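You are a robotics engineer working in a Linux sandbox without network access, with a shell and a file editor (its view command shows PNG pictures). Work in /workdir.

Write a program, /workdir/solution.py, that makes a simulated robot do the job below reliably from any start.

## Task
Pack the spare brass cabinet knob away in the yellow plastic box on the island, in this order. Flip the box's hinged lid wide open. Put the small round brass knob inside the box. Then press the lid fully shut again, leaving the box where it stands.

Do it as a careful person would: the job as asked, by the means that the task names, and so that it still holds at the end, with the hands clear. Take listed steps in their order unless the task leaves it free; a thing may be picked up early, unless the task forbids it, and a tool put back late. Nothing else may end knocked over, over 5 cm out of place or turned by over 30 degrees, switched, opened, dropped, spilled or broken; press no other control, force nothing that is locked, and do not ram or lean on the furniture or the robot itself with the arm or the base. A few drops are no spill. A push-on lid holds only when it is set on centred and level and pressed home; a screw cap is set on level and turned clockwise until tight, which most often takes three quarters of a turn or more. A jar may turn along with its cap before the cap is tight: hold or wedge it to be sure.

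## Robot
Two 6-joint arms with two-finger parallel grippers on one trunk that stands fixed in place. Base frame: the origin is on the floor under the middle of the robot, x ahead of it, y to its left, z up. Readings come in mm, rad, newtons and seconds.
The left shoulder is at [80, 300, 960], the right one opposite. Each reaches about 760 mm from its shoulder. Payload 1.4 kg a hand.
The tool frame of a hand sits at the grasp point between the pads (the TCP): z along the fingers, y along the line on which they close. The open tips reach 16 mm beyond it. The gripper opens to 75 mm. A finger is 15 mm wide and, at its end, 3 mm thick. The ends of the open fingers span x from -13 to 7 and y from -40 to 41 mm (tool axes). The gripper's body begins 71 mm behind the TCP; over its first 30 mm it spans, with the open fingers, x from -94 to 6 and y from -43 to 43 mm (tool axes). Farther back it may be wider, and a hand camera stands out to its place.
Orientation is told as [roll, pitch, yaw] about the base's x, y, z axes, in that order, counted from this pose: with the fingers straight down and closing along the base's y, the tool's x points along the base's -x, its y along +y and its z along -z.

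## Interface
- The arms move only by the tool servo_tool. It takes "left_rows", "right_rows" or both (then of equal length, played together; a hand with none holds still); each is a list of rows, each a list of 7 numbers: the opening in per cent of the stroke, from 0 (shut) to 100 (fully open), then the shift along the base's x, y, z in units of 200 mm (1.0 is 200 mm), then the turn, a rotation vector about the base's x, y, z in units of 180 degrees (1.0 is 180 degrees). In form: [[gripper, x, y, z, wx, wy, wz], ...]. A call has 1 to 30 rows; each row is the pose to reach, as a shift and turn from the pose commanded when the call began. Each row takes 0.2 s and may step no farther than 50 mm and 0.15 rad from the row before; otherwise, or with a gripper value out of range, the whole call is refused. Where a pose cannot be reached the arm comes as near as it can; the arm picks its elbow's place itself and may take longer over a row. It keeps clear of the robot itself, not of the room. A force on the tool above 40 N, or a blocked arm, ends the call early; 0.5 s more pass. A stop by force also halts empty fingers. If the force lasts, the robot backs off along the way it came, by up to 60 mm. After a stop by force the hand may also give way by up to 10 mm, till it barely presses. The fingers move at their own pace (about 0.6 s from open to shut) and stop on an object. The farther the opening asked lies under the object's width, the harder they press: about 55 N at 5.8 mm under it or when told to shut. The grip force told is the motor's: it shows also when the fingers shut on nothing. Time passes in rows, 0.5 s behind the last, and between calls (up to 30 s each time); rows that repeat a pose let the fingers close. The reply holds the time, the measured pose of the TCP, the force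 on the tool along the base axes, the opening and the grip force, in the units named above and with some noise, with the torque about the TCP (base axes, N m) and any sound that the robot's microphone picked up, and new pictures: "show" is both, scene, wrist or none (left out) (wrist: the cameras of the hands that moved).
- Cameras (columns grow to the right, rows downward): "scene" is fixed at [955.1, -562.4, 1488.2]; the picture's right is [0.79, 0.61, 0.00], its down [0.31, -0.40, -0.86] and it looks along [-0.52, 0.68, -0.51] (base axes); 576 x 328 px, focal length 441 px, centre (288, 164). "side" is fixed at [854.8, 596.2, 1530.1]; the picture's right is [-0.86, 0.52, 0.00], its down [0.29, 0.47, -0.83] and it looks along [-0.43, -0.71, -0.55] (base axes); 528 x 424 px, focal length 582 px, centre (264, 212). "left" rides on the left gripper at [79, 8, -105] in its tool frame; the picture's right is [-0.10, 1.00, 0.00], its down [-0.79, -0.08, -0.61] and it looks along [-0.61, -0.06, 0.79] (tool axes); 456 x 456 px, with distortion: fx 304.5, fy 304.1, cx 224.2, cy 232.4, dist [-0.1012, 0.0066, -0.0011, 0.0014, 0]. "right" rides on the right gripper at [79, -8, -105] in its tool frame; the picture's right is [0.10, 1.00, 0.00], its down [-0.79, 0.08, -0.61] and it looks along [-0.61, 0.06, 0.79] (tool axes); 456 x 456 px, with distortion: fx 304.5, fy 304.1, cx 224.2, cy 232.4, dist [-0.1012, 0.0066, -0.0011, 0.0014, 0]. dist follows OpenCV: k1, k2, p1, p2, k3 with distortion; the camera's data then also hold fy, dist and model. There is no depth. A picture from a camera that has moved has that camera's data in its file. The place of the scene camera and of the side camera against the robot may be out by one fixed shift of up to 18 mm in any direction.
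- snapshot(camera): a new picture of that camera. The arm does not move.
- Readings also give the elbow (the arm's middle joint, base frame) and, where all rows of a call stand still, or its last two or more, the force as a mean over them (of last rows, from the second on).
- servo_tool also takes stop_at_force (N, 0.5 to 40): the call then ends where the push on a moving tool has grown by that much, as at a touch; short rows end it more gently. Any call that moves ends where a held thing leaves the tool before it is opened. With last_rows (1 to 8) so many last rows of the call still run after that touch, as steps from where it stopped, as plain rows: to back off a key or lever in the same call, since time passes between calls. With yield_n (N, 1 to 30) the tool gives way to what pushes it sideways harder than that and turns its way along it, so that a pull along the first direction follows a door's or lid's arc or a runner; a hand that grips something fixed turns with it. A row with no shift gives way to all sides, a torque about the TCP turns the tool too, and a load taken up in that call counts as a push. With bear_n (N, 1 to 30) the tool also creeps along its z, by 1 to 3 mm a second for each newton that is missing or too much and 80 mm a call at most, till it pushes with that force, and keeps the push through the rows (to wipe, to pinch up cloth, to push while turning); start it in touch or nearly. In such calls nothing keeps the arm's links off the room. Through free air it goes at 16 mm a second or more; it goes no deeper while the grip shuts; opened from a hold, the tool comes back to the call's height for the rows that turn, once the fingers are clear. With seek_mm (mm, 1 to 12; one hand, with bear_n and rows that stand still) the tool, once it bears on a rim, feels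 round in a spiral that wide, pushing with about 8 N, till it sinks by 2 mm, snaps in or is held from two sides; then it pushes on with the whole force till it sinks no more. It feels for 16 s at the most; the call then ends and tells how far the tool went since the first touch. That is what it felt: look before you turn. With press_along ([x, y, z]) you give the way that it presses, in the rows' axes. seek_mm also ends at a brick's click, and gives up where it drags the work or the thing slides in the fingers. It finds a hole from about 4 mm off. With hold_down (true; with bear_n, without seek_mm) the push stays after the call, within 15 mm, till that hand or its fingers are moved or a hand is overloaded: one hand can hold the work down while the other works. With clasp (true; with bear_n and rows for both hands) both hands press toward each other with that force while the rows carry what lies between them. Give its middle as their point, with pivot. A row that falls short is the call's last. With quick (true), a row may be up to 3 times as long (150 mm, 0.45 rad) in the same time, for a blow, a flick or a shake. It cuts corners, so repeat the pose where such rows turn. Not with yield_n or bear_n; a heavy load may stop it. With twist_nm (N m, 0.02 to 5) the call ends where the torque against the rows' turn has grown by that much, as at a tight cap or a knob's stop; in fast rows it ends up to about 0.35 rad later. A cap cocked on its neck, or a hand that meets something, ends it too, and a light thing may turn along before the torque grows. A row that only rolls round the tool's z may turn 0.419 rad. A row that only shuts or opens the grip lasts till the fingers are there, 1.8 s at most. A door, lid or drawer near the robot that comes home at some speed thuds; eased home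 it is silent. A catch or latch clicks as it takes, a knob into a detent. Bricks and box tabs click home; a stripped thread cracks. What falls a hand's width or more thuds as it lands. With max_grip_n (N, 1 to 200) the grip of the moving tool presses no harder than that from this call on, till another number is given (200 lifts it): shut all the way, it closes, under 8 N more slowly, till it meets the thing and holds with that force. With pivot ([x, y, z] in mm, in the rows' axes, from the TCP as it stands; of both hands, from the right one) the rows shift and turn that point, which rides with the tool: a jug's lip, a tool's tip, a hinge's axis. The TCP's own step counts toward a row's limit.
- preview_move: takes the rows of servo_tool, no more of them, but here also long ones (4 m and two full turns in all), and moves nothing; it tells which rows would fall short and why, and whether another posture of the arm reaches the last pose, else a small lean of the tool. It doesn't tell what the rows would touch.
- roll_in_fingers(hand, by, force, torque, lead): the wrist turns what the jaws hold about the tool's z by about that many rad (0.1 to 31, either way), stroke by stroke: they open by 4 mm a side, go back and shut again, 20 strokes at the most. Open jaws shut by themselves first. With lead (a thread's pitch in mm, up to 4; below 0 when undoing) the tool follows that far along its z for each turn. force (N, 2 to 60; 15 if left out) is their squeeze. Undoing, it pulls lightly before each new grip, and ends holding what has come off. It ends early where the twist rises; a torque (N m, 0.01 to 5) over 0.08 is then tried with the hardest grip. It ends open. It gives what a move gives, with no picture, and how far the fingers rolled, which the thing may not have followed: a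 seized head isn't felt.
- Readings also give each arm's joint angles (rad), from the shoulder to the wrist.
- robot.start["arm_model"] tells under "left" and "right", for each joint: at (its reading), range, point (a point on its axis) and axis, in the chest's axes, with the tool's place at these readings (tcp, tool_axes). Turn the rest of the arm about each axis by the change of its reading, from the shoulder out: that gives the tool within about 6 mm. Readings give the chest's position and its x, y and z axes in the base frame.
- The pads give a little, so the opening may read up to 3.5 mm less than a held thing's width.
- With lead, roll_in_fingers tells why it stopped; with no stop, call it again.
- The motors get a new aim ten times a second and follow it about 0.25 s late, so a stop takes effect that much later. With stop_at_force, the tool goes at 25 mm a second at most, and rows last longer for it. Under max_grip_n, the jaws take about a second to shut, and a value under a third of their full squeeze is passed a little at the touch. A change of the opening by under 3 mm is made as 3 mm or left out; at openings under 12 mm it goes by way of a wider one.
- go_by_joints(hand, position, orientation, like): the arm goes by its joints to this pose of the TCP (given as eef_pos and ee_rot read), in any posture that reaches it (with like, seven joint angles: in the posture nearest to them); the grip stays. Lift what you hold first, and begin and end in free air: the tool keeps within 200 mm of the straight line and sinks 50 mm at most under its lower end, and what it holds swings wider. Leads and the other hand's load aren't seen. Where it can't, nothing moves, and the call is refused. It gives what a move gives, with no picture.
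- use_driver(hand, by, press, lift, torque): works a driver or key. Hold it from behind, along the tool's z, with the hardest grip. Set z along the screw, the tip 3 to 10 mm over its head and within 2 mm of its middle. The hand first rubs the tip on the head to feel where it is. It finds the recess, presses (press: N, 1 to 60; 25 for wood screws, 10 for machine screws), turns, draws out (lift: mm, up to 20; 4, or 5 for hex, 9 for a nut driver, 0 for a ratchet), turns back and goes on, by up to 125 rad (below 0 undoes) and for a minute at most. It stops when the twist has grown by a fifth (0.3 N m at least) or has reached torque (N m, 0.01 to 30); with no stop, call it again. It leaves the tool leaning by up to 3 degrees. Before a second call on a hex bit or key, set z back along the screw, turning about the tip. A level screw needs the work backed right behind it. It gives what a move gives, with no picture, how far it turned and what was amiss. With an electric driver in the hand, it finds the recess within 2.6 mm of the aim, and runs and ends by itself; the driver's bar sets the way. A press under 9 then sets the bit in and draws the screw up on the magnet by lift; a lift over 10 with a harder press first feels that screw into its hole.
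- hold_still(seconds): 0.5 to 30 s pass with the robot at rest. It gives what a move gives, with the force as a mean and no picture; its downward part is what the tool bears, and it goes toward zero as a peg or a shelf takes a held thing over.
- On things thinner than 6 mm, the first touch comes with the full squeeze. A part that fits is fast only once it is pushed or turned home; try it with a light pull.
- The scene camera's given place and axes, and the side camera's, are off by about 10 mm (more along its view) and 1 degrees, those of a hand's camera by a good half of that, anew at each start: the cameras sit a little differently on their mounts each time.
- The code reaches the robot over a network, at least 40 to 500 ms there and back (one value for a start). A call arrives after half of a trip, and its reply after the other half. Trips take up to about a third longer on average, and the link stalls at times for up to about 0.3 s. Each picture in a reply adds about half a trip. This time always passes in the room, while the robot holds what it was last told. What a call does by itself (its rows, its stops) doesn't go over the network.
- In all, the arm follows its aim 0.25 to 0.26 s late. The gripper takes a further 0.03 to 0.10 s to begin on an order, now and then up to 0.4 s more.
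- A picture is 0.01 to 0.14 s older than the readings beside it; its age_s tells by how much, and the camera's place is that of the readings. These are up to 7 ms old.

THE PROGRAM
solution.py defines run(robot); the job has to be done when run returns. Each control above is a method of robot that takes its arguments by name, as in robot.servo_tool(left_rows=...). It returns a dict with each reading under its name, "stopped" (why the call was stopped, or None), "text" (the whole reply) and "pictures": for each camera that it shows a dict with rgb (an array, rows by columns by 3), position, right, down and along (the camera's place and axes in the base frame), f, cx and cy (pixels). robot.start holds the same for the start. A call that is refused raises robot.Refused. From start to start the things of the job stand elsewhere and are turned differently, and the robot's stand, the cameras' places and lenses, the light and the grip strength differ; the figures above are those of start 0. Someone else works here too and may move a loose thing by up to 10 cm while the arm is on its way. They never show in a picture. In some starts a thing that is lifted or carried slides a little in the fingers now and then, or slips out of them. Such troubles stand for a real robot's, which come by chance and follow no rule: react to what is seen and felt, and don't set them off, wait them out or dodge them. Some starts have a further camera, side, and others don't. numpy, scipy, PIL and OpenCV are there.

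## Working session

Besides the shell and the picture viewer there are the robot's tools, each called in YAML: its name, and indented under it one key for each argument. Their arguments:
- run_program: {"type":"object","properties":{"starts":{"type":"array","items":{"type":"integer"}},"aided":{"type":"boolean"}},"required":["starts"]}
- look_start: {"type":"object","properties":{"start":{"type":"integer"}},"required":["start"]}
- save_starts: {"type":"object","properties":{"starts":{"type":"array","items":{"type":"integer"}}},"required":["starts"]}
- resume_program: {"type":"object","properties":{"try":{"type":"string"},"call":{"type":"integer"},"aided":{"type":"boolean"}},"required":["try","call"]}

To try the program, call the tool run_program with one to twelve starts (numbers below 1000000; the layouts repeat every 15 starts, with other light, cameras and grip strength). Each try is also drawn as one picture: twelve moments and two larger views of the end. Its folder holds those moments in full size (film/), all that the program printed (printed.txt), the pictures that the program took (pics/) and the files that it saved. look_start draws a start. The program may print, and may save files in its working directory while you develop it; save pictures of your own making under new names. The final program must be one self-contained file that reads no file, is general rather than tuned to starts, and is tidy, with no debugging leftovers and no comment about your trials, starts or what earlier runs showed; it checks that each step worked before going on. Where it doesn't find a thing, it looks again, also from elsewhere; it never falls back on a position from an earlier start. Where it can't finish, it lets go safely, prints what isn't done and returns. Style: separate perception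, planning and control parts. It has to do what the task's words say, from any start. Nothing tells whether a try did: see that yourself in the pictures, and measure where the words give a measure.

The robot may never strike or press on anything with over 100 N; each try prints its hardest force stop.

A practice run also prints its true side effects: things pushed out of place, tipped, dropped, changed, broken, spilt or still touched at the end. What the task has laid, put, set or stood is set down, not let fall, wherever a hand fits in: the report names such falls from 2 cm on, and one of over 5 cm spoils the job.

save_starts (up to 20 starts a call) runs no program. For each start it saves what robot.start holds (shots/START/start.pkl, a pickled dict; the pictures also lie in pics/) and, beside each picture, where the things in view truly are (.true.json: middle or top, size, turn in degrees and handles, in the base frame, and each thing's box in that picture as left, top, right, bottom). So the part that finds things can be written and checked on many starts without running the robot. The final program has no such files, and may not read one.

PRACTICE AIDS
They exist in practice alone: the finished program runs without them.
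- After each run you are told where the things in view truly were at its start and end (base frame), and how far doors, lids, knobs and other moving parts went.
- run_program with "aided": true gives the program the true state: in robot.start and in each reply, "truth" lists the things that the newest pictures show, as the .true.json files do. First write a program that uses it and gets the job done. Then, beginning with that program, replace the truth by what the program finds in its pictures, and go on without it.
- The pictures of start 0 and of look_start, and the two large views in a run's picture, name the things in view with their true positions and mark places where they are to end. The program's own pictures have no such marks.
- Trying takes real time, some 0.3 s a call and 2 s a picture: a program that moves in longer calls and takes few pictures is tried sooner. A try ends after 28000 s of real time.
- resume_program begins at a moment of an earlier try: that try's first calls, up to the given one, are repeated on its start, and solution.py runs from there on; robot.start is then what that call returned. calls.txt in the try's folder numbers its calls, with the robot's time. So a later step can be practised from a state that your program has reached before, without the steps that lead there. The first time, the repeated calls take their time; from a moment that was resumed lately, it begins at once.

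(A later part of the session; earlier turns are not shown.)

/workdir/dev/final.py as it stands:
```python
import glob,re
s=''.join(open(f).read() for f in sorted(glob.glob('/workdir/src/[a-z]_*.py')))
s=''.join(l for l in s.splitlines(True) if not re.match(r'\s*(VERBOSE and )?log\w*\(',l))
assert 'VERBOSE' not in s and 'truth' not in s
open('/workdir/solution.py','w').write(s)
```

```bash
cd /workdir; python3 dev/final.py; sed -n 1,95p src/a_per.py; echo ...; sed -n 175,363p src/a_per.py
```

```text
"""Packs the brass knob away in the yellow box: unlatch the lid, swing it open, set the knob in, press the lid shut.

The file has five parts: geometry, perception, planning, control, and the job that uses them. Lengths are in mm.
"""
import contextlib
import re

import cv2
import numpy as np
from scipy.ndimage import convolve1d, gaussian_filter, map_coordinates
from scipy.optimize import least_squares
from scipy.spatial.transform import Rotation as Rot


# ----------------------------------------------------------------------------------------------------------------
# Geometry: poses, and the shapes of the box, the knob and the fingers
# ----------------------------------------------------------------------------------------------------------------

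def unit(v):
    return v / np.maximum(np.linalg.norm(v, axis=-1, keepdims=True), 1e-12)


def turn(vector):
    """Rotation matrices of rotation vectors."""
    vector = np.asarray(vector, float)
    return Rot.from_rotvec(vector.reshape(-1, 3)).as_matrix().reshape(vector.shape + (3,))


def rotvec(R):
    return Rot.from_matrix(R).as_rotvec()


def apply(R, v):
    return (R @ np.asarray(v, float)[..., None])[..., 0]


def norm(v):
    return np.linalg.norm(v, axis=-1)


class Pose:
    """A rigid placement, or a stack of them: points map as R @ x + p."""

    def __init__(self, R=np.eye(3), p=(0, 0, 0)):
        self.R, self.p = np.array(R, float), np.array(p, float)

    def __matmul__(self, other):
        if isinstance(other, Pose):
            return Pose(self.R @ other.R, apply(self.R, other.p) + self.p)
        points = np.asarray(other, float)
        return points @ np.swapaxes(self.R, -1, -2) + (self.p if points.ndim == 1 else self.p[..., None, :])

    def __getitem__(self, index):
        return Pose(self.R[index], self.p[index])

    def inv(self):
        R = np.swapaxes(self.R, -1, -2)
        return Pose(R, -apply(R, self.p))

    def shifted(self, d):
        return Pose(self.R, self.p + d)

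    def turned(self, vector, centre):
        R = turn(vector)
        return Pose(R @ self.R, centre + apply(R, self.p - centre))


def holding(R, point, place):
    """The pose with axes R that has one of its own points at a place."""
    return Pose(R, place - apply(R, point))


# Box frame: origin under the middle, x toward the lip, y along the hinge, z up.
HALF_DEPTH, HALF_LENGTH, CORNER, SEAM_Z, FLOOR = 69.0, 105.0, 25.3, 44.6, 3.0
HINGE = np.array([-71.0, 0.0, 44.0])
AJAR, WIDE = np.radians([2.6, 105])  # the lid resting on its catch, and at its stop
BASE_PROFILE = [(0, 12), (2, 6.7), (6, 5.1), (43.5, 0)]
LID_PROFILE = [(45.5, 0), (68, 2.6), (70.8, 5), (72.6, 8), (74, 12), (75.1, 18)]


def ring(z, inset, n=9):
    """The box's rounded outline at a height."""
    r = max(CORNER - 0.15 * inset, 2)
    t = np.linspace(0, np.pi / 2, n)
    return np.vstack([np.c_[sx * (HALF_DEPTH - inset - r) + r * np.cos(t + k * np.pi / 2),
                            sy * (HALF_LENGTH - inset - r) + r * np.sin(t + k * np.pi / 2), np.full(n, z)]
                      for k, (sx, sy) in enumerate([(1, 1), (-1, 1), (-1, -1), (1, -1)])])


def resample(loop, step):
    """Evenly spaced points on a closed polygon, and the polygon's direction at each."""
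    loop = np.vstack([loop, loop[:1]])
    s = np.r_[0, np.cumsum(np.linalg.norm(np.diff(loop, axis=0), axis=1))]
    t = np.arange(0, s[-1], step)
    k = np.searchsorted(s, t, side="right") - 1
...
            if x[2] > max(r, 0.4 * norm(x)):
                cv2.circle(self.hidden, tuple(int(v) for v in pixel), int(self.f[0] * r / x[2]), 1, -1)


def grow(mask, px):
    """A mask widened by so many pixels, or narrowed if below zero."""
    kernel = cv2.getStructuringElement(cv2.MORPH_ELLIPSE, (2 * abs(int(px)) + 1,) * 2)
    return (cv2.dilate if px > 0 else cv2.erode)(mask.astype(np.uint8), kernel) > 0


def likeness(pic, inside, outside):
    """For each pixel, the chance that its colour is one of those inside rather than outside."""
    shape = (32, 32, 8)
    cell = (pic.chroma - [-0.3, -2.4, 2.0]) / [1.0, 2.8, 3.7] * shape
    cell = np.clip(cell, 0, np.array(shape) - 1)
    index = np.ravel_multi_index(np.moveaxis(np.round(cell).astype(int), -1, 0), shape)
    a, b = (gaussian_filter(np.bincount(index[m], minlength=np.prod(shape)).reshape(shape) / max(m.sum(), 1), 0.9)
            for m in (inside, outside))
    return map_coordinates((a + 1e-7) / (a + b + 3e-7), np.moveaxis(cell, -1, 0), order=1)


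def outline(pic, seen, body, spacing=4):
    """Points and directions, in the body's frame, along the outline of a convex body."""
    X = seen @ body
    body, X = body[X[:, 2] > 8], X[X[:, 2] > 8]
    if len(X) < 4:
        return np.zeros((0, 3)), np.zeros((0, 3))
    hull = cv2.convexHull((1000 * X[:, :2] / X[:, 2:]).astype(np.float32), returnPoints=False)[:, 0]
    return resample(body[hull], spacing * max(np.median(X[:, 2]), 80) / pic.f[0])


def search_lines(pic, X, D, reach, zoom=1.0):
    """Pixel lines across the edges through points X with directions D (camera frame); zoom spreads their samples."""
    p = pic.pixels(X)
    t = unit(pic.pixels(X + 0.5 * D) - p)
    normal = np.c_[t[:, 1], -t[:, 0]] * np.reshape(zoom, (-1, 1))
    steps = np.arange(-reach - 4, reach + 4.01, 0.5)
    return p[:, None] + normal[:, None] * steps[None, :, None], normal


def find_borders(pic, chance, X, D, reach):
    """Where the box's colour ends on each search line, which lines have such a place, and which could show one."""
    lines, normal = search_lines(pic, X, D, reach)
    c = pic.sample(chance, lines)
    total = np.pad(np.cumsum(np.nan_to_num(c, nan=0.5), 1), ((0, 0), (1, 0)))
    step = (total[:, 8:-9] - total[:, :-17] - total[:, 17:] + total[:, 9:-8]) / 8
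    at = (step - 0.2 * np.abs(np.linspace(-1, 1, step.shape[1]))).argmax(1)
    row = np.arange(len(X))
    near = pic.sample(pic.colour, lines[row[:, None], at[:, None] + np.arange(17)])
    inner, outer = near[:, 1:4].mean(1), near[:, -4:-1].mean(1)
    d = (inner - outer)[:, None]
    share = np.clip(((near[:, 2:-2] - outer[:, None]) * d).sum(2) / ((d * d).sum(2) + 1e-6), 0, 1)
    found = lines[row, at + 8] + normal * (0.5 * share.sum(1) - 3.25)[:, None]
    visible = np.isfinite(c[:, c.shape[1] // 2])
    glare = (pic.sample(pic.colour[..., 2], lines[:, c.shape[1] // 2 - 8]) > 170) & (reach < 8)
    return found, (step[row, at] > 0.5) & np.isfinite(found).all(1) & ~glare, visible & ~glare


def find_dark_line(pic, chance, X, D, reach, width):
    """Where a dark line on the box, thin (0) or this wide, crosses each search line."""
    zoom = np.maximum(width * pic.f[0] / np.maximum(X[:, 2], 60) / 3, 1)
    lines, normal = search_lines(pic, X, D, int(reach / zoom.mean()) + 1 if width else reach, zoom)
    light, c = pic.sample(pic.light, lines), pic.sample(chance, lines)
    light = convolve1d(light, np.ones(7) / 7) if width else light
    depth = np.minimum(light[:, 2:-14], light[:, 14:-2]) - light[:, 8:-8]
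    depth = np.nan_to_num(depth * (np.minimum(c[:, :-16], c[:, 16:]) > 0.4))
    at = (depth * (1 - 0.4 * np.abs(np.linspace(-1, 1, depth.shape[1])))).argmax(1)
    row = np.arange(len(X))
    a, b, c = (light[row, at + k] for k in (7, 8, 9))
    found = lines[row, at + 8] + normal * np.clip(0.25 * (a - c) / np.maximum(a + c - 2 * b, 1e-6), -0.5, 0.5)[:, None]
    return found, (depth[row, at] > 0.05) & np.isfinite(found).all(1)


class Fit:
    """The box as a picture shows it. count points of its edges match the picture, which is the share support of them."""

    def __init__(self, pic, pose, angle, count, support):
        self.pic, self.pose, self.angle, self.count, self.support = pic, pose, angle, count, support


def box_edges(pic, seen, angle, reach):
    """Matches the box's outline and seam with the picture: model points, directions, on-lid flags and rays."""
    shut = abs(angle) < 0.01
    parts = [(Pose(), np.vstack([BASE, LID]))] if shut else [(Pose(), BASE), (lid_pose(angle), LID)]
    rims = [outline(pic, seen @ place, body) for place, body in parts]
    masks = [pic.fill(pic.pixels(seen @ place @ rim[0])) if len(rim[0]) else pic.fill() for (place, _), rim in zip(parts, rims)]
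    whole, free = np.maximum.reduce(masks), pic.hidden == 0
    inside = grow(whole, -min(reach, 6) - 1) & (pic.yellow > (0.1 if reach > 6 else 0.0)) & free
    outside = grow(whole, reach + 40) & ~grow(whole, min(reach, 8) + 1) & (pic.yellow < 0.16) & free
    if inside.sum() < 30:
        return None
    chance = likeness(pic, inside, outside)
    matches, tried = [], 0
    for k, ((place, _), (P, D)) in enumerate(zip(parts, rims)):
        if not shut and len(P):
            keep = pic.sample(grow(masks[1 - k], 3 + (angle > 1) * 7 * pic.f[0] / norm(seen.p)).astype(float), pic.pixels(seen @ place @ P)) == 0
            P, D = P[keep], D[keep]
        if len(P):
            found, good, visible = find_borders(pic, chance, seen @ place @ P, D @ (seen @ place).R.T, reach)
            matches.append((P[good], D[good], np.full(good.sum(), k == 1), found[good]))
            tried += visible.sum()
    if angle < 0.1 and norm(seen.p) / pic.f[0] < 1.5:
        seam = lid_pose(angle / 2) @ SEAM
        facing = -(unit(seen @ seam) * (np.cross(SEAM_DIR, [0, 0, 1]) @ seen.R.T)).sum(1) > 0.25
        facing &= (np.abs(seam[:, 1]) > 40) & (shut | (seam[:, 0] > 40))
        if facing.any():
            P, D = seam[facing], SEAM_DIR[facing]
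            found, good = find_dark_line(pic, chance, seen @ P, D @ seen.R.T, reach, 140 * angle)
            matches.append((P[good], D[good], np.zeros(good.sum(), bool), found[good]))
            tried += good.sum()
    if not matches:
        return None
    P, D, on_lid, found = (np.concatenate(part) for part in zip(*matches))
    return P, D, on_lid, pic.rays(found), tried


def fit_box(pic, guess, angle=0.0, shift=15.0, tilt=0.05, yaw=0.1, swing=0.0, reaches=(30, 18, 10, 6, 4, 3)):
    """Refines the box's pose (and, with swing, the lid's angle). shift, tilt, yaw, swing: how unsure the guess is."""
    sigma = np.array([shift, shift, shift, tilt, tilt, yaw, max(swing, 1e-6)])
    x, start, fit = np.zeros(7), pic.place.inv() @ guess, None

    def seen(x):
        return start @ Pose(turn(x[3:6]), x[:3])

    def misses(x):
        lid = lid_pose(angle + x[6])
        X = seen(x) @ np.where(on_lid[:, None], lid @ P, P)
        plane = np.cross(X, np.where(on_lid[:, None], D @ lid.R.T, D) @ seen(x).R.T)
        return pic.f[0] * (plane * rays).sum(1) / np.linalg.norm(plane[:, :2], axis=1)

    for reach in reaches:
        edges = box_edges(pic, seen(x), angle + x[6], reach)
        if edges is None or len(edges[0]) < 12:
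            return None
        P, D, on_lid, rays, tried = edges
        for scale in np.array([1, 0.6, 0.4, 0.25, 0.2]) * reach:
            r = misses(x)
            J = np.stack([(misses(x + 1e-3 * d) - r) / 1e-3 for d in np.diag(sigma)], 1)
            w = 0.5 / (1 + (r / scale) ** 2) ** 2 / max(scale, 0.8) ** 2
            H = J.T @ (J * w[:, None]) + np.eye(7)
            x -= sigma * np.linalg.solve(H, J.T @ (w * r) + x / sigma)
        count = int((np.abs(misses(x)) < 1.2).sum())
        fit = Fit(pic, pic.place @ seen(x), angle + x[6], count, count / max(tried, 1))
    return fit


def mount(side):
    """The hand camera's nominal place in the tool frame; side is +1 on the left hand, -1 on the right."""
    axes = np.array([[-0.097 * side, 0.995, 0], [-0.787, -0.077 * side, -0.612], [-0.609, -0.059 * side, 0.791]])
    return Pose(Rot.from_matrix(axes.T).as_matrix(), [79, 7.7 * side, -105])


def finger_edges(width):
    """Points and directions along the outlines of both fingers, in the tool frame."""
    P, D = resample(FINGER_EDGE, 1.0)
    n = int(np.linalg.norm(np.diff(FINGER_EDGE, axis=0), axis=1).sum())
    P, D = P[:n] + [0, width / 2, 0], D[:n]
    return np.vstack([P, P * [1, -1, 1]]), np.vstack([D, D * [1, -1, 1]])


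def find_mount(pic, side, width):
    """The camera's true place in the tool frame, from the outline of the fingers in its picture."""
    (P, D), nominal = finger_edges(width), mount(side)
    gx, gy = (cv2.Sobel(np.log(pic.colour + 12), cv2.CV_32F, *d) / 8 for d in ((1, 0), (0, 1)))
    X, D = nominal.inv() @ P, D @ nominal.R
    normal = search_lines(pic, X, D, 0)[1]
    sector = np.round(np.arctan2(normal[:, 1], normal[:, 0]) % np.pi / (np.pi / 12)).astype(int) % 12
    edge = np.stack([np.minimum(np.abs(gx * np.cos(a) + gy * np.sin(a)), 0.2).mean(-1) for a in np.arange(12) * np.pi / 12])

    def strength(maps, x):
        px = pic.pixels(X[None] + x[:, None, :3] + np.cross(x[:, None, 3:] / 300, X[None]))
        return map_coordinates(maps, [np.broadcast_to(sector, px.shape[:2]), px[..., 1], px[..., 0]], order=1).mean(1)

    best = np.zeros(6)
    for span, n, blur in ((18, 25, 1.5), (2.4, 9, 0.7), (0.6, 7, 0.5)):
        grid = np.stack(np.meshgrid(*[np.linspace(-span, span, n)] * 3), -1).reshape(-1, 3)
        maps = gaussian_filter(edge, (0, blur, blur))
        for trial in (np.c_[grid, 0 * grid], np.linspace(-8, 8, 33)[:, None] * np.eye(6)[5]):
            best = (best + trial)[strength(maps, best + trial).argmax()]
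    return nominal @ Pose(turn(best[3:] / 300), best[:3]).inv()


def gripper_mask(pic, camera, width):
    """The part of a hand camera's picture that its own gripper covers."""
    finger = FINGER_EDGE[:-1].tolist() + [(-48, 0, -35), (-94, 0, -62), (6.5, 0, -75), (6.5, 26, -75), (6.5, 26, -52)]
    finger = np.array(finger) + [0, width / 2, 0]
    mask = pic.fill(*(pic.pixels(camera.inv() @ (finger * [1, s, 1])) for s in (1, -1)))
    mask[int(pic.pixels(camera.inv() @ np.array([6.5, 0, -58]))[1]) - 15:] = 1
    return grow(mask, 4).astype(np.uint8)
```

```bash
cd /workdir; cat src/d_plan.py
```

```text
FINGER = np.array([(16, -6.5, 3), (0, -22, 6), (-14, -36, 9), (-35, -60, 17), (-52, -94, 25)])  # z, back edge, thickness
LIP_END, LIP_OUT, LIP_UNDER = 35.0, 74.3, 46.5
OPEN, TOP = 75.0, 75.0
BOARDS = 22.0  # flat things lying about are no higher than this


def finger_points(width, depths):
    """Points on the edges of both fingers at these distances from their tips, in the tool frame."""
    z = 16.0 - np.asarray(depths)
    back, thick = (np.interp(-z, -FINGER[:, 0], FINGER[:, k]) for k in (1, 2))
    return np.array([(x, s * (width / 2 + y), z[k]) for k in range(len(z))
                     for x in (6.5, back[k]) for y in (0, thick[k]) for s in (1, -1)])


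def palm_balls(side):
    """The hand behind its fingers, as balls in the tool frame: centres and radii."""
    balls = [(x, y, z, 12) for x in np.linspace(-82, -6, 4) for y in (-31, 0, 31) for z in (-74,)]
    balls += [(x, y, -62, 0) for x in (-94, -44, 6) for y in (-43, 43)]
    balls += [(-44, 0, z, 32) for z in (-105, -135, -165)]
    balls += [(77, 8 * side, -115, 19)] + [(x, 8 * side, -120, 7) for x in (10, 30, 50)]
    balls = np.array(balls, float)
    return balls[:, :3], balls[:, 3]


def arm_balls(arm, q, width):
    """Forearm, hand and fingers as balls in the base frame."""
    pose, joints, _ = arm.chain(q)
    palm, radii = palm_balls(arm.side)
    fingers = finger_points(width, [0, 25, 50, 68])
    share = np.linspace(0, 1, 7)[:, None]
    fore = joints[..., 2:3, :] * (1 - share) + joints[..., 3:4, :] * share
    centres = np.concatenate([pose @ np.vstack([fingers, palm]), fore, joints[..., 4:5, :]], -2)
    return centres, np.r_[np.zeros(len(fingers)), radii, np.full(8, 40.0)]


def arm_cover(arm, q, width):
    """Balls that together cover the hand and the forearm."""
    P, r = arm_balls(arm, q, width)
    fingers = finger_points(width, np.arange(0, 69, 8)).reshape(-1, 2, 4, 3)
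    blades = np.linspace(fingers[:, 0], fingers[:, 1], 6).reshape(-1, 3)
    return np.vstack([P, arm.forward(q) @ blades]), np.r_[r, np.zeros(len(blades))] + 9


def gap_between(a, b):
    """Least distance between two sets of balls; the first may be a stack."""
    (P, r), (Q, s) = a, b
    squares = (P * P).sum(-1)[..., None] + (Q * Q).sum(-1) - 2 * P @ Q.T
    return (np.sqrt(np.maximum(squares, 0)) - r[:, None] - s).min((-1, -2))


def outside_wall(P):
    """Level distance of points (box frame) from the box's outline at the seam."""
    d = np.abs(P[..., :2]) - [HALF_DEPTH - CORNER, HALF_LENGTH - CORNER]
    return norm(np.maximum(d, 0)) + np.minimum(d.max(-1), 0) - CORNER


def box_distance(P, angle=0.0):
    """Distance of points (box frame) from the box with its lid at an angle; a wide open box is hollow."""
    distances = []
    for Q, low, high in ((P, 0, SEAM_Z), (lid_pose(angle).inv() @ P, SEAM_Z, TOP)):
        out = outside_wall(Q) + 0.115 * np.abs(np.clip(Q[..., 2], low, high) - SEAM_Z)
        if angle > 1 and low == 0:
            out = np.abs(out + 1.5) - 1.5
        up = np.maximum(low - Q[..., 2], Q[..., 2] - high)
        distances.append(np.hypot(np.maximum(out, 0), np.maximum(up, 0)) + np.minimum(np.maximum(out, up), 0))
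    return np.minimum(*distances)


def grid(*axes):
    return [a.ravel() for a in np.meshgrid(*axes)]


def about(axis, degrees):
    return turn(np.radians(degrees)[..., None] * np.asarray(axis, float))


def least_room(arm, box, *poses):
    return np.min([arm.room(arm.solve(box @ pose)) for pose in poses], 0)


class Pry:
    """A corner of the lower fingertip stands on the base's rim beside the lip; a twist raises its face under the lip."""
    LEVER, TILT, YAW = 6.5, 57.0, 13.0
    DIPS = np.array([-34.0, -22, -12, -3, 4, 9, 13, 17, 21])

    def __init__(self, side):
        self.side, self.dips, self.tilts, self.yaws = side, self.DIPS, self.TILT + 0 * self.DIPS, self.YAW + 0 * self.DIPS
        self.corner = np.array([6.5, side * OPEN / 2, 16])
        self.seat = np.array([HALF_DEPTH - 1, side * (LIP_END + self.LEVER), SEAM_Z + 0.4])

    def axes(self, dip, tilt, yaw):
        return about([self.side, 0, 0], dip) @ aim(180 + self.side * yaw, tilt, -90 * self.side)

    def pose(self, offset=(0, 0, 0), dip=None):
        """The tool in the box frame, its fingertip sloping down toward the lip by dip degrees; at first by the most."""
        dip = self.dips[-1] if dip is None else dip
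        R = self.axes(dip, np.interp(dip, self.dips, self.tilts), np.interp(dip, self.dips, self.yaws))
        return holding(R, self.corner, self.seat + offset)


class Backstop:
    """The jaws straddle the box's back edge: one fingertip stands behind the wall, the other presses on the top."""
    AWAY = np.array([-12.0, 0, 16])

    def __init__(self, pose, opening, wall, top, skew):
        self.pose, self.opening, self.wall, self.top, self.skew = pose, opening, wall, top, skew

    def load(self, push, press):
        """Force and torque about the lower fingertip, in the box frame."""
        down = np.array([0, 0, -press])
        return down + [push, push * self.skew, 0], np.cross(apply(self.pose.R, self.top - self.wall), down)


def plan_pry(arm, box, side):
    """A rating and the pry of an arm at one end of the lip. At each dip the fingers lie as well as they can reach."""
    pry, (palm, radii) = Pry(side), palm_balls(arm.side)
    tilts, yaws = grid(np.arange(45.0, 76, 1.5), np.arange(5.5, 30, 1.5))
    poses = holding(pry.axes(pry.dips[:, None], tilts, yaws), pry.corner, pry.seat)
    room = least_room(arm, box, poses, poses.shifted([12, 0, 4])) - np.interp(pry.dips, [-12, 4], [0.03, 0.06])[:, None]
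    fits = (room > 0) & (((poses @ palm)[..., 2] - radii).min(-1) > BOARDS + 6)
    cost = np.where(fits, (tilts - pry.TILT) ** 2 + (yaws - pry.YAW) ** 2 * np.where(yaws < pry.YAW, 3, 1), np.inf)
    n = np.cumprod(fits.any(1)).sum()
    if n < 5:
        return -np.inf, None
    pry.dips, pry.tilts, pry.yaws = pry.dips[:n], tilts[cost.argmin(1)][:n], yaws[cost.argmin(1)][:n]
    return 0.7 - np.minimum(np.sqrt(cost.min(1)), 30) @ [0.01, 0.03, 0.06, 0.03, 0.01, 0.005, 0.005, 0.004, 0.003], pry


def straddles(R, opening):
    """Lays jaws with these axes on the box's back edge. Gives the poses of those that fit, and both touching points."""
    each, fingers = np.arange(len(R)), finger_points(opening, np.arange(0, 49, 4)).reshape(-1, 2, 3)
    upper, lower = (np.moveaxis(fingers[:, (sign * R[:, 2, 1] < 0).astype(int)], 0, 1) for sign in (1, -1))
    U, L = (F @ np.swapaxes(R, 1, 2) for F in (upper, lower))
    on_top = U[..., 2].argmin(1)
    rise = TOP - U[each, on_top, 2]
    z = L[..., 2] + rise[:, None]
    heights, insets = np.array(BASE_PROFILE + LID_PROFILE).T
    depth = np.where(z < TOP, L[..., 0] + HALF_DEPTH - np.interp(z, heights, insets), -999)
    on_wall = depth.argmax(1)
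    poses = Pose(R, np.c_[-depth[each, on_wall], -L[each, on_wall, 1], rise])
    wall, top = lower[each, on_wall], upper[each, on_top]
    x, height = (apply(R, top) + poses.p)[:, 0], z[each, on_wall]
    fit = (x > -52) & (x < -36) & (height < 58) & (z.min(1) > BOARDS + 10)
    return poses[fit], wall[fit], top[fit]


def plan_backstop(arm, box, pry, prying_arm):
    """The best way for an arm to hold the box from behind against the pry: a rating and the backstop."""
    q = prying_arm.solve(box @ pry.pose(dip=-5))
    other = [arm_balls(prying_arm, a, OPEN) for a in (q, q + prying_arm.give(q, box.R @ [-18, 0, -4], pry.corner))]
    toward = np.degrees(np.arctan2(*(box.p - arm.points[0])[1::-1]))
    R = box.R.T @ aim(*grid(toward + np.arange(-90, 91, 6), np.arange(35, 81, 5), np.arange(-180, 180, 10)))
    R = R[(np.abs(R[:, 2, 1]) > 0.3) & (R[:, 2, 1] * R[:, 0, 1] > 0) & (R[:, 0, 2] > -0.2)]
    palm, radii = palm_balls(arm.side)
    best = -np.inf, None
    for opening in (28.0, 36.0, 44.0, 54.0):
        laid = straddles(R, opening)
        for skew in (0, -0.08, 0.08, -0.16, 0.16):
            poses, wall, top = laid
            poses = poses.shifted([0, pry.seat[1] - 3 * pry.side - 2 * HALF_DEPTH * skew, 0])
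            body, q = poses @ palm, arm.solve(box @ poses)
            room = np.minimum(arm.room(q), arm.room(arm.solve(box @ poses.shifted(Backstop.AWAY))))
            W, T = (apply(poses.R, point) + poses.p for point in (wall, top))
            keep = ((room > 0.05) & (np.abs(T[:, 1]) < 75) & ((body[..., 2] - radii).min(1) > BOARDS + 15)
                    & ((box_distance(body) - radii).min(1) > 7))
            if not keep.any():
                continue
            poses, wall, top, q, room, W, T = (a[keep] for a in (poses, wall, top, q, room, W, T))
            force, torque = Backstop(poses, opening, wall, top, skew).load(15, 10)
            sent = q + arm.give(q, box.R @ force, wall, torque @ box.R.T)
            lead, room = norm(arm.forward(sent).p - (box @ poses).p), np.minimum(room, arm.room(sent) + 0.03)
            closing = (10 * (T[:, 0] - HINGE[0]) + 15 * np.maximum(W[:, 2] - HINGE[2], 0)) / (LIP_OUT - HINGE[0])
            gap = np.minimum(*(gap_between(arm_balls(arm, mine, opening), theirs) for mine, theirs in zip((q, sent), other)))
            rating = (5 * np.minimum(room, 0.15) + 10 * np.minimum(room - 0.04, 0) - 0.004 * lead - 0.15 * closing - 4 * abs(skew)
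                      - 0.015 * np.maximum(40 - gap, 0) - 0.02 * np.maximum(35 - arm.spare(q), 0))
            k = rating.argmax()
            best = max(best, (rating[k], Backstop(poses[k], opening, wall[k], top[k], skew)), key=lambda pair: pair[0])
            if rating[k] > 0.1:
                break
    return best


def plan_unlatching(arms, box):
    """Ways to unlatch the lid, best first: the name of the prying arm, its pry and the other arm's backstop."""
    ways = []
    for name, other in (("left", "right"), ("right", "left")):
        for side in (1, -1):
            arm = arms[name]
            rating, pry = plan_pry(arm, box, side)
            if pry:
                more, backstop = plan_backstop(arms[other], box, pry, arm)
                if backstop:
                    ways.append((rating + more, name, pry, backstop))
    return sorted(ways, key=lambda way: -way[0])


class Way:
    """Places (box frame) that a point of the tool passes while the tool keeps its axes."""

    def __init__(self, R, point, places, rating):
        self.poses, self.point, self.places, self.rating = [holding(R, point, place) for place in places], point, places, rating


def all_axes(arm, box, place, headings, tilts, rolls):
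    """Tool axes in the box frame, with headings counted from the arm's own direction to a place."""
    toward = np.degrees(np.arctan2(*(box @ np.asarray(place, float) - arm.points[0])[1::-1]))
    return box.R.T @ aim(*grid(toward + np.asarray(headings), tilts, rolls))


def plan_way(arm, box, R, points, places, opening, angles, liking=0.0, fingers=3.0, ground=BOARDS, load=None):
    """Picks from a stack of tool axes those with which the arm passes all places best.

    The lid stands at one of angles at each place. The fingers behind their tips keep the distance fingers from the box,
    and the hand keeps above the height ground. load is a force that the arm has to give at the last place.
    """
    points, places = np.broadcast_to(points, (len(R), 3)), np.broadcast_to(places, (len(R),) + np.shape(places)[-2:])
    q = arm.solve(box @ holding(R[:, None], points[:, None], places))
    room = arm.room(q).min(1)
    rating = liking + 5 * np.minimum(room, 0.2) - 0.02 * np.maximum(35 - arm.spare(q).min(1), 0)
    if load is not None:
        sent = q[:, -1] + arm.give(q[:, -1], box.R @ load, points)
        rating += 10 * np.minimum(arm.room(sent), 0) - 0.005 * norm(arm.forward(sent).p - arm.forward(q[:, -1]).p)
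    best = np.argsort(-np.where(room > 0.03, rating, -np.inf))[:min((room > 0.03).sum(), 1500)]
    if not len(best):
        return None
    blades, clear, low = finger_points(opening, np.arange(12, 69, 7)), np.inf, np.inf
    for k, angle in enumerate(angles):
        P, r = arm_balls(arm, q[best, k], opening)
        P, r, F = box.inv() @ P[:, 32:], r[32:], box.inv() @ arm.forward(q[best, k]) @ blades
        clear = np.minimum(clear, np.minimum((box_distance(P, angle) - r).min(1), box_distance(F, angle).min(1) + 8 - fingers))
        low = np.minimum(low, (P[..., 2] - r).min(1) - ground)
    rating = rating[best] + 0.04 * np.minimum(clear, 20) + 0.02 * np.minimum(low, 20) - 99 * ((clear < 8) | (low < 0))
    k, i = rating.argmax(), best[rating.argmax()]
    return Way(R[i], points[i], places[i], rating[k]) if rating[k] > -50 else None


def around_hinge(degrees, radius):
    return HINGE + radius * np.array([np.cos(np.radians(degrees)), 0, np.sin(np.radians(degrees))])


def best_of(ways):
    return max(filter(None, ways), key=lambda way: way.rating, default=None)


def plan_opening(arm, box):
    """The lower fingertip comes up under the lip, slips under the rim and pushes the lid over its dead point."""
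    yaw, tilt, side = grid(np.arange(-40, 41, 5), np.arange(56, 77, 2), [1, -1])
    points = np.c_[-6.5 * side * np.clip(-yaw / 10, -1, 1), side * OPEN / 2, np.full(len(yaw), 16)]
    arc = [(12, 125), (20, 123), (30, 122), (45, 119), (60, 116), (78, 114), (95, 113), (113, 113)]
    places = [(92, 0, 43), (72, 0, 42), (67, 0, 46), (60, 0, 50), (55, 0, 56)] + [around_hinge(*a) for a in arc]
    liking = -0.015 * np.abs(yaw) - 0.01 * (tilt - 66) ** 2
    return plan_way(arm, box, aim(180 + yaw, tilt, -90 * side), points, places, OPEN, [AJAR], liking)


def plan_closing(arm, box):
    """The shut fingers reach behind the open lid and draw it forward until it tips."""
    R = all_axes(arm, box, [-120, 0, 0], np.arange(-90, 91, 12), np.arange(20, 101, 10), np.arange(-180, 180, 30))
    angles, ways = np.radians([105, 105, 105, 92, 78, 64, 52]), []
    for gap in (8, 18, 30):
        for x, y in ((25, 0), (15, -60), (15, 60), (35, -72), (35, 72)):
            places = np.array([lid_pose(a) @ np.array([x, y, TOP + gap]) for a in angles])
            places[:2] += 10 * lid_pose(WIDE).R[:, 2]
            places = places - R[:, None, :, 2] * np.r_[45, np.zeros(6)][:, None]
            ways.append(plan_way(arm, box, R, [0, 0, 16], places, 0, angles, -0.02 * gap - 0.002 * abs(y), fingers=0))
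        if best_of(ways) and best_of(ways).rating > 1:
            break
    return best_of(ways)


def plan_pressing(arm, box):
    """The shut fingers press on the lid's top, near its front."""
    R = all_axes(arm, box, [40, 0, 0], np.arange(-40, 41, 10), np.arange(0, 61, 5), np.arange(-90, 91, 30))
    corners = finger_points(0, [0])
    points = corners[(R[:, 2] @ corners.T).argmin(1)] * [1, 0, 1]
    return plan_way(arm, box, R, points, [(40, 0, TOP + 30), (40, 0, TOP)], 0, [AJAR, 0], load=[0, 0, -28])


def plan_nudging(arm, box, move, touch, out):
    """The shut fingers come against a wall whose normal is out, go along with a move of the box, and leave it."""
    corners = finger_points(0, [0])
    near = touch + out * np.array([[30], [14], [0]]) + [[0, 0, 55], [0, 0, 0], [0, 0, 0]]
    R = all_axes(arm, box, touch, np.arange(-90, 91, 10), np.arange(30, 86, 5), np.arange(-180, 180, 30))
    square = np.minimum(-R[:, :, 2] @ out, -R[:, :, 2] @ move.R @ out)
    R, square = R[square > 0.1], square[square > 0.1]
    return plan_way(arm, box, R, corners[(out @ R @ corners.T).argmin(1)], np.vstack([near, move @ near[::-1]]),
                    0, [0, 0, 0], np.minimum(square, 0.6), fingers=-3, ground=BOARDS + 6)


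def plan_sliding(arms, box, move):
    """A way for each hand, to take the box between them and slide it to a pose of its own frame."""
    pairs = []
    for across, half, along in ((0, HALF_DEPTH, 52), (0, HALF_DEPTH, -52), (1, HALF_LENGTH, 30), (1, HALF_LENGTH, -30)):
        left, middle = np.eye(3)[across] * np.copysign(1, box.R[1, across]), np.eye(3)[1 - across] * along + [0, 0, 36]
        pairs.append([plan_nudging(arm, box, move, middle + arm.side * (half - 1) * left, arm.side * left) for arm in arms.values()])
    return max(filter(all, pairs), key=lambda ways: min(way.rating for way in ways), default=None)


def ease(arms, box):
    """How well the arms reach all that has to be done to the lid of a box standing so."""
    ratings = [best_of(planner(arm, box) for arm in arms.values()) for planner in (plan_opening, plan_closing, plan_pressing)]
    ways = all(ratings) and plan_unlatching(arms, box)
    return min(ways[0][0], *(np.array([way.rating for way in ratings]) - [0.7, 0.2, 0])) if ways else -np.inf


def plan_stand(arms, box, knob, edge):
    """The pose nearest to the box's own in which its lid can be worked with ease, or None."""
    inward = unit((sum(arm.points[0] for arm in arms.values()) / 2 - box.p) * [1, 1, 0])
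    changes = zip(*grid([0, -12, 12, -22, 22, -32, 32, -42, 42], [0, 35, 70]))
    for degrees, pull in sorted(changes, key=lambda change: np.hypot(change[0] / 30, change[1] / 45))[1:]:
        goal = box.turned([0, 0, np.radians(degrees)], box.p).shifted(pull * inward)
        free = (not pull or goal.p[0] > edge + 80) and outside_wall(goal.inv() @ knob) > 35
        if free and plan_sliding(arms, box, box.inv() @ goal) and plan_sliding(arms, goal, goal.inv() @ box) and ease(arms, goal) > 0.5:
            return goal


KNOB_HOLD, KNOB_GAP = 14.0, 48.0  # the fingertips' height on the knob, and their opening around it
CARRY = 60.0  # the height of the knob's underside on its way
FLOOR_SPOTS = np.array(grid([-25, 0, 25], [-56, -28, 0, 28, 56], [FLOOR])).T


def knob_points(R):
    """Where the middle of the knob's underside lies in the tool frame when fingers with these axes hold its foot."""
    lowest = np.where(R[:, 2, :1] > 0, [-6.5, 0, 16], [6.5, 0, 16])
    along = R[:, 2] * [1, 0, 1]
    middle = unit(np.array([-0.38, 0, -0.92]))
    foot = np.array([0, 0, 16]) + middle * ((24.5 - KNOB_HOLD + ((lowest - [0, 0, 16]) * along).sum(1)) / (along @ middle))[:, None]
    return foot - 24.5 * R[:, 2]


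def level_axes(arm, box, place):
    """Tool axes whose jaws close about level."""
    R = all_axes(arm, box, place, np.arange(-80, 81, 8), np.arange(2, 61, 3), np.arange(-90, 91, 8) + 2)
    return R[(np.abs(R[:, 2, 1]) < 0.17) & (R[:, 2, 0] < 0.2)]


def plan_picking(arm, box, knob, angle):
    """The fingers come down on either side of the knob, which stands at this place of the box frame."""
    R = level_axes(arm, box, knob)
    places = knob + [0, 0, 1] * np.array([[CARRY], [30], [0]])
    liking = 1.0 * -R[:, 2, 2] - 4 * np.abs(R[:, 2, 1])
    return plan_way(arm, box, R, knob_points(R), places, KNOB_GAP, [angle] * 3, liking, fingers=5, ground=4)


def plan_placing(arm, box, picking, spots=FLOOR_SPOTS, angle=WIDE):
    """The knob, held as it was picked, goes down onto the best of these spots of the box frame."""
    R, ways = level_axes(arm, box, spots.mean(0)), []
    lean = np.arccos(np.clip(R[:, 2] @ picking.poses[0].R[2], -1, 1))
    R, lean = R[lean < 0.8], lean[lean < 0.8]
    for spot in spots:
        places = np.array([[*spot[:2], z] for z in (CARRY, 30, spot[2])]) + np.maximum(16 * np.sin(lean) - 4, 0)[:, None, None] * [0, 0, 1]
        liking = -1.2 * lean - 4 * np.abs(R[:, 2, 1]) - 0.004 * norm((spot - spots.mean(0)) * [2, 1, 0])
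        ways.append(plan_way(arm, box, R, picking.point, places, 35, [angle] * 3, liking, fingers=6, ground=7))
    return best_of(ways)


def plan_packing(arms, box, knob):
    """Which arm best takes the knob from a place into the open box: a rating, its name, and its two ways."""
    plans = [(-np.inf, None, None, None)]
    for name, arm in arms.items():
        picking = plan_picking(arm, box, knob, WIDE)
        placing = picking and plan_placing(arm, box, picking)
        if placing:
            plans.append((min(picking.rating - 1, placing.rating), name, picking, placing))
    return max(plans, key=lambda plan: plan[0])


def plan_relay(arms, box, knob, angle, edge):
    """Like plan_packing, but the ways lead to a spot on the island from where the knob is easier to pack."""
    xs = min(edge + 85, box.p[0]) + np.array([0, 35, 70])
    spots = box.inv() @ np.array(grid(xs, box.p[1] + np.array([-260, -200, -150, 150, 200]), [box.p[2]])).T
    spots = spots[box_distance(spots[:, None] + [0, 0, 1] * np.array([[20], [110], [170]]), WIDE).min(1) > 55]
    plans = [(-np.inf, None, None, None)]
    for name, arm in arms.items():
        picking = plan_picking(arm, box, knob, angle)
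        for spot in spots if picking else []:
            placing = plan_placing(arm, box, picking, spot[None], angle)
            if placing and placing.rating > plans[-1][0]:
                rating = min(placing.rating, plan_packing(arms, box, spot)[0]) - 0.001 * norm(spot - knob)
                plans = sorted(plans + [(rating, name, picking, placing)], key=lambda plan: plan[0])
    return plans[-1]


def clearance(arm, q, width, box, angle, other):
    """How far an arm keeps from the table with what lies on it, the box and the other arm."""
    P, r = arm_balls(arm, q, width)
    table = (P[..., 2] - r).min(-1) - box.p[2] - BOARDS
    return np.minimum(np.minimum(table, (box_distance(box.inv() @ P, angle) - r).min(-1)), gap_between((P, r), other) - 20)


def plan_route(arm, first, last, width, box, angle, other, edge=None):
    """Joint angles to pass between two postures, so that the arm keeps clear. A load also keeps low and beyond x = edge."""
    def raised(q, lift, back, nod):
        pose = arm.forward(q)
        inward = unit((arm.points[0] - pose.p) * [1, 1, 0])
        pose = pose.turned(nod * np.cross([0, 0, 1], inward), pose.p).shifted(back * inward + [0, 0, lift])
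        return [arm.well_within(arm.solve(pose))]

    def rate(route):
        path = np.vstack([np.linspace(a, b, 12) for a, b in zip(route, route[1:])])
        clear, tips = clearance(arm, path, width, box, angle, other), arm.forward(path) @ np.array([0, 0, 16.0])
        travel = np.r_[0, np.cumsum(norm(np.diff(tips, axis=0)))]
        wanted = np.minimum(np.minimum(clear[0] + 0.2 * travel, clear[-1] + 0.2 * (travel[-1] - travel)), 40)
        rating = min((clear - wanted).min() + 3, 0) - 0.004 * travel[-1] - 0.3 * len(route)
        if edge is not None:
            rating -= 0.2 * max(min(edge, tips[0, 0], tips[-1, 0]) - tips[:, 0].min(), 0) + 0.03 * tips[:, 2].max()
        return rating

    lifts = [(50, 0, 0), (10, 80, 0), (100, 0, 0), (100, 80, 0), (170, 0, 0), (170, 70, 0), (170, 160, 0)]
    if edge is not None:
        lifts = [(20, 0, 0)] + lifts[:6] + [(lift, back, nod) for lift in (100, 165) for back in (-50, 0) for nod in (0.45, 0.8)]
    starts, ends = ([[]] + [raised(q, *lift) for lift in lifts] for q in (first, last))
    return max(([first] + a + b + [last] for a in starts for b in ends), key=rate)[1:]


FRONT = np.array([(45, 0, 45), (HALF_DEPTH, -50, 30), (HALF_DEPTH, 50, 30)])  # what has to be seen of the box's front


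def plan_view(arm, work, width, box, angle, other, targets, steep=0.45, shunned=()):
    """A posture, as like a working pose as can be, from which the hand's camera sees points of the box frame.

    It aims at the first of them. If that belongs to the box, as much of the box as can be is in view too.
    The camera keeps away from the shunned places.
    """
    q, camera, target = arm.solve(work), mount(arm.side), np.atleast_2d(targets)[0]
    change = np.stack(grid([0], [0], [0], [-0.3, 0, 0.3, 0.6, 0.9], [-0.4, 0, 0.4], [-0.8, -0.4, 0, 0.4, 0.8]), -1)
    spots = np.stack(grid([-0.3, 0, 0.3], [-0.45, -0.3, -0.15], [1]), -1)
    spots = np.vstack([unit(spots) * d for d in (210, 250, 300, 350)])
    R = np.repeat(arm.forward(q + change).R, len(spots), 0)
    poses = holding(R, np.tile(camera @ spots, (len(change), 1)), box @ target)
    views = arm.solve(poses)
    keep = arm.room(views) > 0.05
    views, cameras = views[keep], poses[keep] @ camera
    if not len(views):
        return None
    X = cameras.inv() @ box @ np.vstack([BASE[::5], lid_pose(angle) @ LID[::8]])
    shown = ((np.abs(X[..., :2]).max(-1) < 0.7 * X[..., 2]) * np.where(X[..., 1] < 0, 1, 0.6)).mean(1)
    eye, rays = unit(cameras.p - box @ target), cameras.inv() @ box @ np.atleast_2d(targets)[1:]
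    behind_fingers = ((rays[..., 1] > -0.17 * rays[..., 2]) & (np.abs(rays[..., 0]) > 0.2 * rays[..., 2])).any(1)
    rating = (0.15 * np.minimum(clearance(arm, views, width, box, angle, other), 35) - norm(views - q) - 1.5 * behind_fingers
              + 4 * shown * (outside_wall(target) < 0) - 0.003 * norm(cameras.p - box @ target)
              - 3 * np.maximum(steep - eye[:, 2], 0) - 3 * np.maximum(eye[:, 2] - steep - 0.4, 0)
              - 3 * sum(norm(cameras.p - place) < 80 for place in shunned))
    return views[rating.argmax()]


def plan_lookout(arm, heading):
    """A high posture from which a hand's camera overlooks the island in this direction (degrees)."""
    return arm.solve(Pose(aim(heading, 24), arm.points[0] * [1, 1, 0] + about([0, 0, 1], np.array(heading)) @ [250, 0, 1100]))
```

```bash
cd /workdir; cat src/c_kin.py src/e_ctl.py
```

```text
# ----------------------------------------------------------------------------------------------------------------
# Planning: kinematics, clearances and the ways of the hands; nothing here moves the robot
# ----------------------------------------------------------------------------------------------------------------

JOINTS = [0, 1, 3, 4, 5, 6]
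DOWN = np.diag([-1.0, 1.0, -1.0])
FRICTION = np.array([5, 11, 11, 8, 8, 4]) * 1e-3  # rad by which a joint trails its aim
STIFFNESS = np.array([80, 80, 80, 10, 10, 10.0])  # N m / rad


def aim(heading, tilt, roll=0.0):
    """Tool axes that lean by tilt from straight down toward heading, rolled about the fingers (degrees)."""
    heading, tilt, roll = (np.radians(a)[..., None] for a in np.broadcast_arrays(heading, tilt, roll))
    return turn(heading * [0, 0, 1]) @ turn(tilt * [0, -1, 0]) @ DOWN @ turn(roll * [0, 0, 1])


def angle_about(axis, a, b):
    """The turn about an axis that takes direction a to b."""
    dot = lambda u, v: (u * v).sum(-1)
    return np.arctan2(dot(np.cross(a, b), axis), dot(a, b) - dot(a, axis) * dot(b, axis))


class Arm:
    """Kinematics of one arm: a turning base, three parallel joints and a two-joint wrist. All work on stacks too."""

    def __init__(self, start, name):
        model, chest = start["arm_model"][name], np.array(start["chest position"])
        self.side = 1 if name == "left" else -1
        self.home, self.limits = np.array(model["at"])[JOINTS], np.array(model["range"])[JOINTS]
        self.points, self.axes = np.array(model["point"])[JOINTS] + chest, unit(np.array(model["axis"])[JOINTS])
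        self.tool = Pose(Rot.from_matrix(np.array(model["tool_axes"]).T).as_matrix(), model["tcp"] + chest)
        self.points[4] += self.axes[4] * ((self.points[5] - self.points[4]) @ self.axes[4])
        self.straight = self.home[2] - angle_about(self.axes[1], *np.diff(self.points[1:4], axis=0))
        self.limits[2, 0], self.limits[3, 1], self.wrist_loss = self.straight + 0.25, self.limits[3, 1] - 0.03, 0.0

    def chain(self, q):
        """The tool's pose, and a point on each joint's axis and its direction."""
        turns = turn((q - self.home)[..., None] * self.axes)
        link, points, axes = Pose(np.eye(3) + 0 * turns[..., 0, :, :], 0 * q[..., :3]), [], []
        for k in range(6):
            points.append(link @ self.points[k])
            axes.append(link.R @ self.axes[k])
            link = holding(link.R @ turns[..., k, :, :], self.points[k], points[-1])
        return link @ self.tool, np.stack(points, -2), np.stack(axes, -2)

    def forward(self, q):
        return self.chain(q)[0]

    def solve(self, goal):
        """Joint angles of a pose, elbow up. They lie outside the joints' ranges where it is out of reach."""
        (base, shoulder, elbow, pitch, wrist, _), (up, side, _, _, bend, roll) = self.points, self.axes
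        hand = goal @ self.tool.inv()
        q1 = angle_about(up, wrist - base, hand @ wrist - base)
        hand = hand.turned(-q1[..., None] * up, base)
        fingers = hand.R @ roll
        q5 = (np.arcsin(np.clip(fingers @ side, -1, 1)) - np.arcsin(roll @ side)) * np.sign(np.cross(bend, roll) @ side)
        bent = turn(q5[..., None] * bend)
        nod = angle_about(side, bent @ roll, fingers)
        nodded = turn(nod[..., None] * side)
        q6 = angle_about(fingers, nodded @ bend, hand.R @ bend)
        reach, upper, fore = hand @ wrist + nodded @ (pitch - wrist) - shoulder, elbow - shoulder, pitch - elbow
        cosine = (norm(reach) ** 2 - upper @ upper - fore @ fore) / (2 * norm(upper) * norm(fore))
        q3 = np.arccos(np.clip(cosine, -1, 1)) - angle_about(side, upper, fore)
        q2 = angle_about(side, upper + turn(q3[..., None] * side) @ fore, reach)
        q = self.home + np.stack([q1, q2, q3, nod - q2 - q3, q5, q6], -1)
        return (q + np.pi) % (2 * np.pi) - np.pi

    def highest(self, q):
        """The upper ends of the ranges. The wrist meets its stop sooner as the elbow straightens."""
        return self.limits[:, 1] - np.eye(6)[3] * (self.wrist_loss + 0.07 / np.maximum(q[..., 2:3] - self.straight, 0.2))

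    def room(self, q):
        """How far the joint nearest to the end of its range is from it; below zero out of reach."""
        return np.minimum(q - self.limits[:, 0], self.highest(q) - q).min(-1)

    def within(self, q, margin=0.01):
        return np.clip(q, self.limits[:, 0] + margin, self.limits[:, 1] - margin)

    def well_within(self, q):
        return self.within(np.minimum(q, self.highest(q)))

    def spare(self, q):
        """How much farther the arm could stretch."""
        return norm(np.diff(self.points[1:4], axis=0)).sum() * (1 - np.cos((q[..., 2] - self.straight) / 2))

    def give(self, q, force, point, torque=np.zeros(3)):
        """How far the joints must be sent beyond q for a tool point to push with this force and torque (N mm)."""
        pose, points, axes = self.chain(q)
        levers = np.cross(axes, (apply(pose.R, point) + pose.p)[..., None, :] - points)
        return (apply(levers, force) + apply(axes, torque)) / 1000 / STIFFNESS


# ----------------------------------------------------------------------------------------------------------------
# Control: turns goals and wanted forces into rows for the robot
# ----------------------------------------------------------------------------------------------------------------

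class Stopped(Exception):
    """The robot ended a move early."""


def between(a, b, step, angle):
    """Poses on the straight way from a to b, without a."""
    w = rotvec(b.R @ a.R.T)
    n = int(max(1, np.ceil(norm(b.p - a.p) / step), np.ceil(norm(w) / angle)))
    return [Pose(turn(w * k / n) @ a.R, a.p + (b.p - a.p) * k / n) for k in range(1, n + 1)]


class Hand:
    """One arm. Its soft joints are sent beyond their goal by what friction and the wanted push hold them back."""

    def __init__(self, robot, name):
        self.robot, self.name, self.arm = robot, name, Arm(robot.start, name)
        self.camera, self.opening, self.rows = mount(self.arm.side), 75.0, []
        self.point, self.box = np.zeros(3), Pose(p=(0, 0, -TABLE_Z))
        self.grasp, self.clicked, self.partner = None, False, None
        self.rest = self.arm.solve(Pose(aim(12 * self.arm.side, 15), [335, 355 * self.arm.side, 1030]))
        self.read(robot.start)
        self.restart(adrift=False)

    def read(self, reply):
        self.reply, self.q = reply, np.array(reply[self.name + "_joint angles"])[JOINTS]
        self.pose = Pose(Rot.from_euler("xyz", reply[self.name + "_ee_rot"]).as_matrix() @ DOWN, reply[self.name + "_eef_pos"])
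        self.width = reply[self.name + "_gripper_width"]
        self.grasp = self.grasp if self.width > 6 else None
        self.clicked |= "heard: click" in reply["text"]

    def restart(self, adrift):
        """Takes the arm's present place as its goal."""
        self.adrift = adrift
        self.command, self.goal, self.lead, self.load, self.rows = self.pose, self.q, np.zeros(6), np.zeros(6), []

    def realign(self):
        """After a stop the robot's command is known only roughly; a move by the joints in free air sets it anew."""
        pose = self.arm.forward(self.goal)
        self.read(self.robot.go_by_joints(hand=self.name, position=pose.p.tolist(), like=self.reply[self.name + "_joint angles"],
                                          orientation=Rot.from_matrix(pose.R @ DOWN).as_euler("xyz").tolist()))
        self.command, self.lead, self.adrift = pose, np.zeros(6), False
        if norm(self.pose.p - pose.p) > 25:
            self.restart(adrift=True)
            raise Stopped("the arm doesn't follow")

    def wrist_stopped(self):
        """Whether the wrist has met its stop short of its goal. If so, plans keep away from there from now on."""
        stopped = self.q[3] > 1.1 and self.goal[3] - self.q[3] > 0.04
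        self.arm.wrist_loss += stopped * max(self.arm.highest(self.q)[3] - self.q[3], 0.02)
        return stopped

    def step(self, q=None, load=None, opening=None):
        """Queues one row."""
        if q is not None and np.isfinite(q).all():
            q = self.arm.within(q)
            self.lead, self.goal = np.clip(self.lead + 6 * (q - self.goal), -FRICTION, FRICTION), q
        self.load = self.load if load is None else load
        self.opening = self.opening if opening is None else opening
        sent = self.goal + self.lead + self.arm.give(self.goal, self.load[:3], self.point, self.load[3:])
        pose = self.arm.forward(self.arm.within(sent, 0.005))
        self.rows += [(p, self.opening) for p in between(self.rows[-1][0] if self.rows else self.command, pose, 45, 0.14)]
        return self

    def wait(self, rows, opening=None):
        for _ in range(rows):
            self.step(opening=opening)
        return self

    def line(self, pose, step=15.0):
        for between_pose in between(self.arm.forward(self.goal), pose, step, step / 150):
            self.step(self.arm.solve(between_pose))
        return self

    def swing(self, q, pace=1.0):
        """Queues a straight line in the joints that eases in and out."""
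        first = self.goal
        n = int(max(norm(self.arm.forward(q).p - self.arm.forward(first).p) / 28, np.abs(q - first).max() / 0.085) / pace) + 2
        for k in range(1, n + 1):
            self.step(first + (q - first) * (1 - np.cos(np.pi * k / n)) / 2)
        return self

    def push(self, force, torque, rows):
        """Queues a steady change to this load, given in the box frame."""
        for load in np.linspace(self.load, np.r_[self.box.R @ force, self.box.R @ torque], rows + 1)[1:]:
            self.step(load=load)
        return self

    def relative(self, rows):
        """Queued rows as the robot takes them."""
        return [[float(np.clip(opening / 0.75, 0, 100)), *((pose.p - self.command.p) / 200).tolist(),
                 *(rotvec(pose.R @ self.command.R.T) / np.pi).tolist()] for pose, opening in rows]

    def play(self, **options):
        play((self, self.partner), **options)

    def settle(self, within=1.0, tries=3):
        """Trims the command in free air until the arm reads its goal."""
        for _ in range(tries):
            goal = self.arm.forward(self.goal)
            if norm(goal.p - self.pose.p) < within and norm(rotvec(goal.R @ self.pose.R.T)) < 0.012:
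                break
            if self.wrist_stopped():
                raise Stopped("the wrist is at its stop")
            miss, first = self.goal - self.q, self.lead
            held = self.lead + miss
            lead = np.where((np.abs(miss) > 0.0015) & (held * np.sign(miss) < 0.7 * FRICTION), 0.9 * FRICTION * np.sign(miss), held)
            for self.lead in np.linspace(first, np.clip(lead, -0.04, 0.04), 4)[1:]:
                self.step()
            self.play()

    def look(self):
        """A picture from this hand's camera, placed by the calibrated mount."""
        pic = Picture(self.robot.snapshot(camera=self.name)["pictures"][self.name])
        pic.place, pic.hidden = self.pose @ self.camera, gripper_mask(pic, self.camera, self.width)
        return pic


def play(hands, **options):
    """Runs the queued rows of both hands together. A call that a row ended by falling a little short is taken up again."""
    robot = hands[0].robot
    while any(hand.rows for hand in hands):
        moving = [hand for hand in hands if hand.rows]
        n = min(max(len(hand.rows) for hand in moving), 30)
        parts = {hand: (hand.rows + hand.rows[-1:] * n)[:n] for hand in moving}
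        try:
            reply = robot.servo_tool(**{hand.name + "_rows": hand.relative(part) for hand, part in parts.items()}, **options)
            for hand in hands:
                hand.read(reply)
            short = re.search(r"out of reach.*?row (\d+).*?short by ([\d.]+) mm", reply["text"])
            log_short(reply, n, moving)
            if reply["stopped"] or (short and float(short[2]) > 5):
                raise Stopped(reply["stopped"] or short[0])
        except (Stopped, robot.Refused):
            for hand in hands:
                hand.restart(adrift=True)
            raise
        played = int(short[1]) if short else n
        for hand, part in parts.items():
            hand.command, hand.rows, hand.adrift = part[played - 1][0], hand.rows[played:], hand.adrift or bool(short)
```

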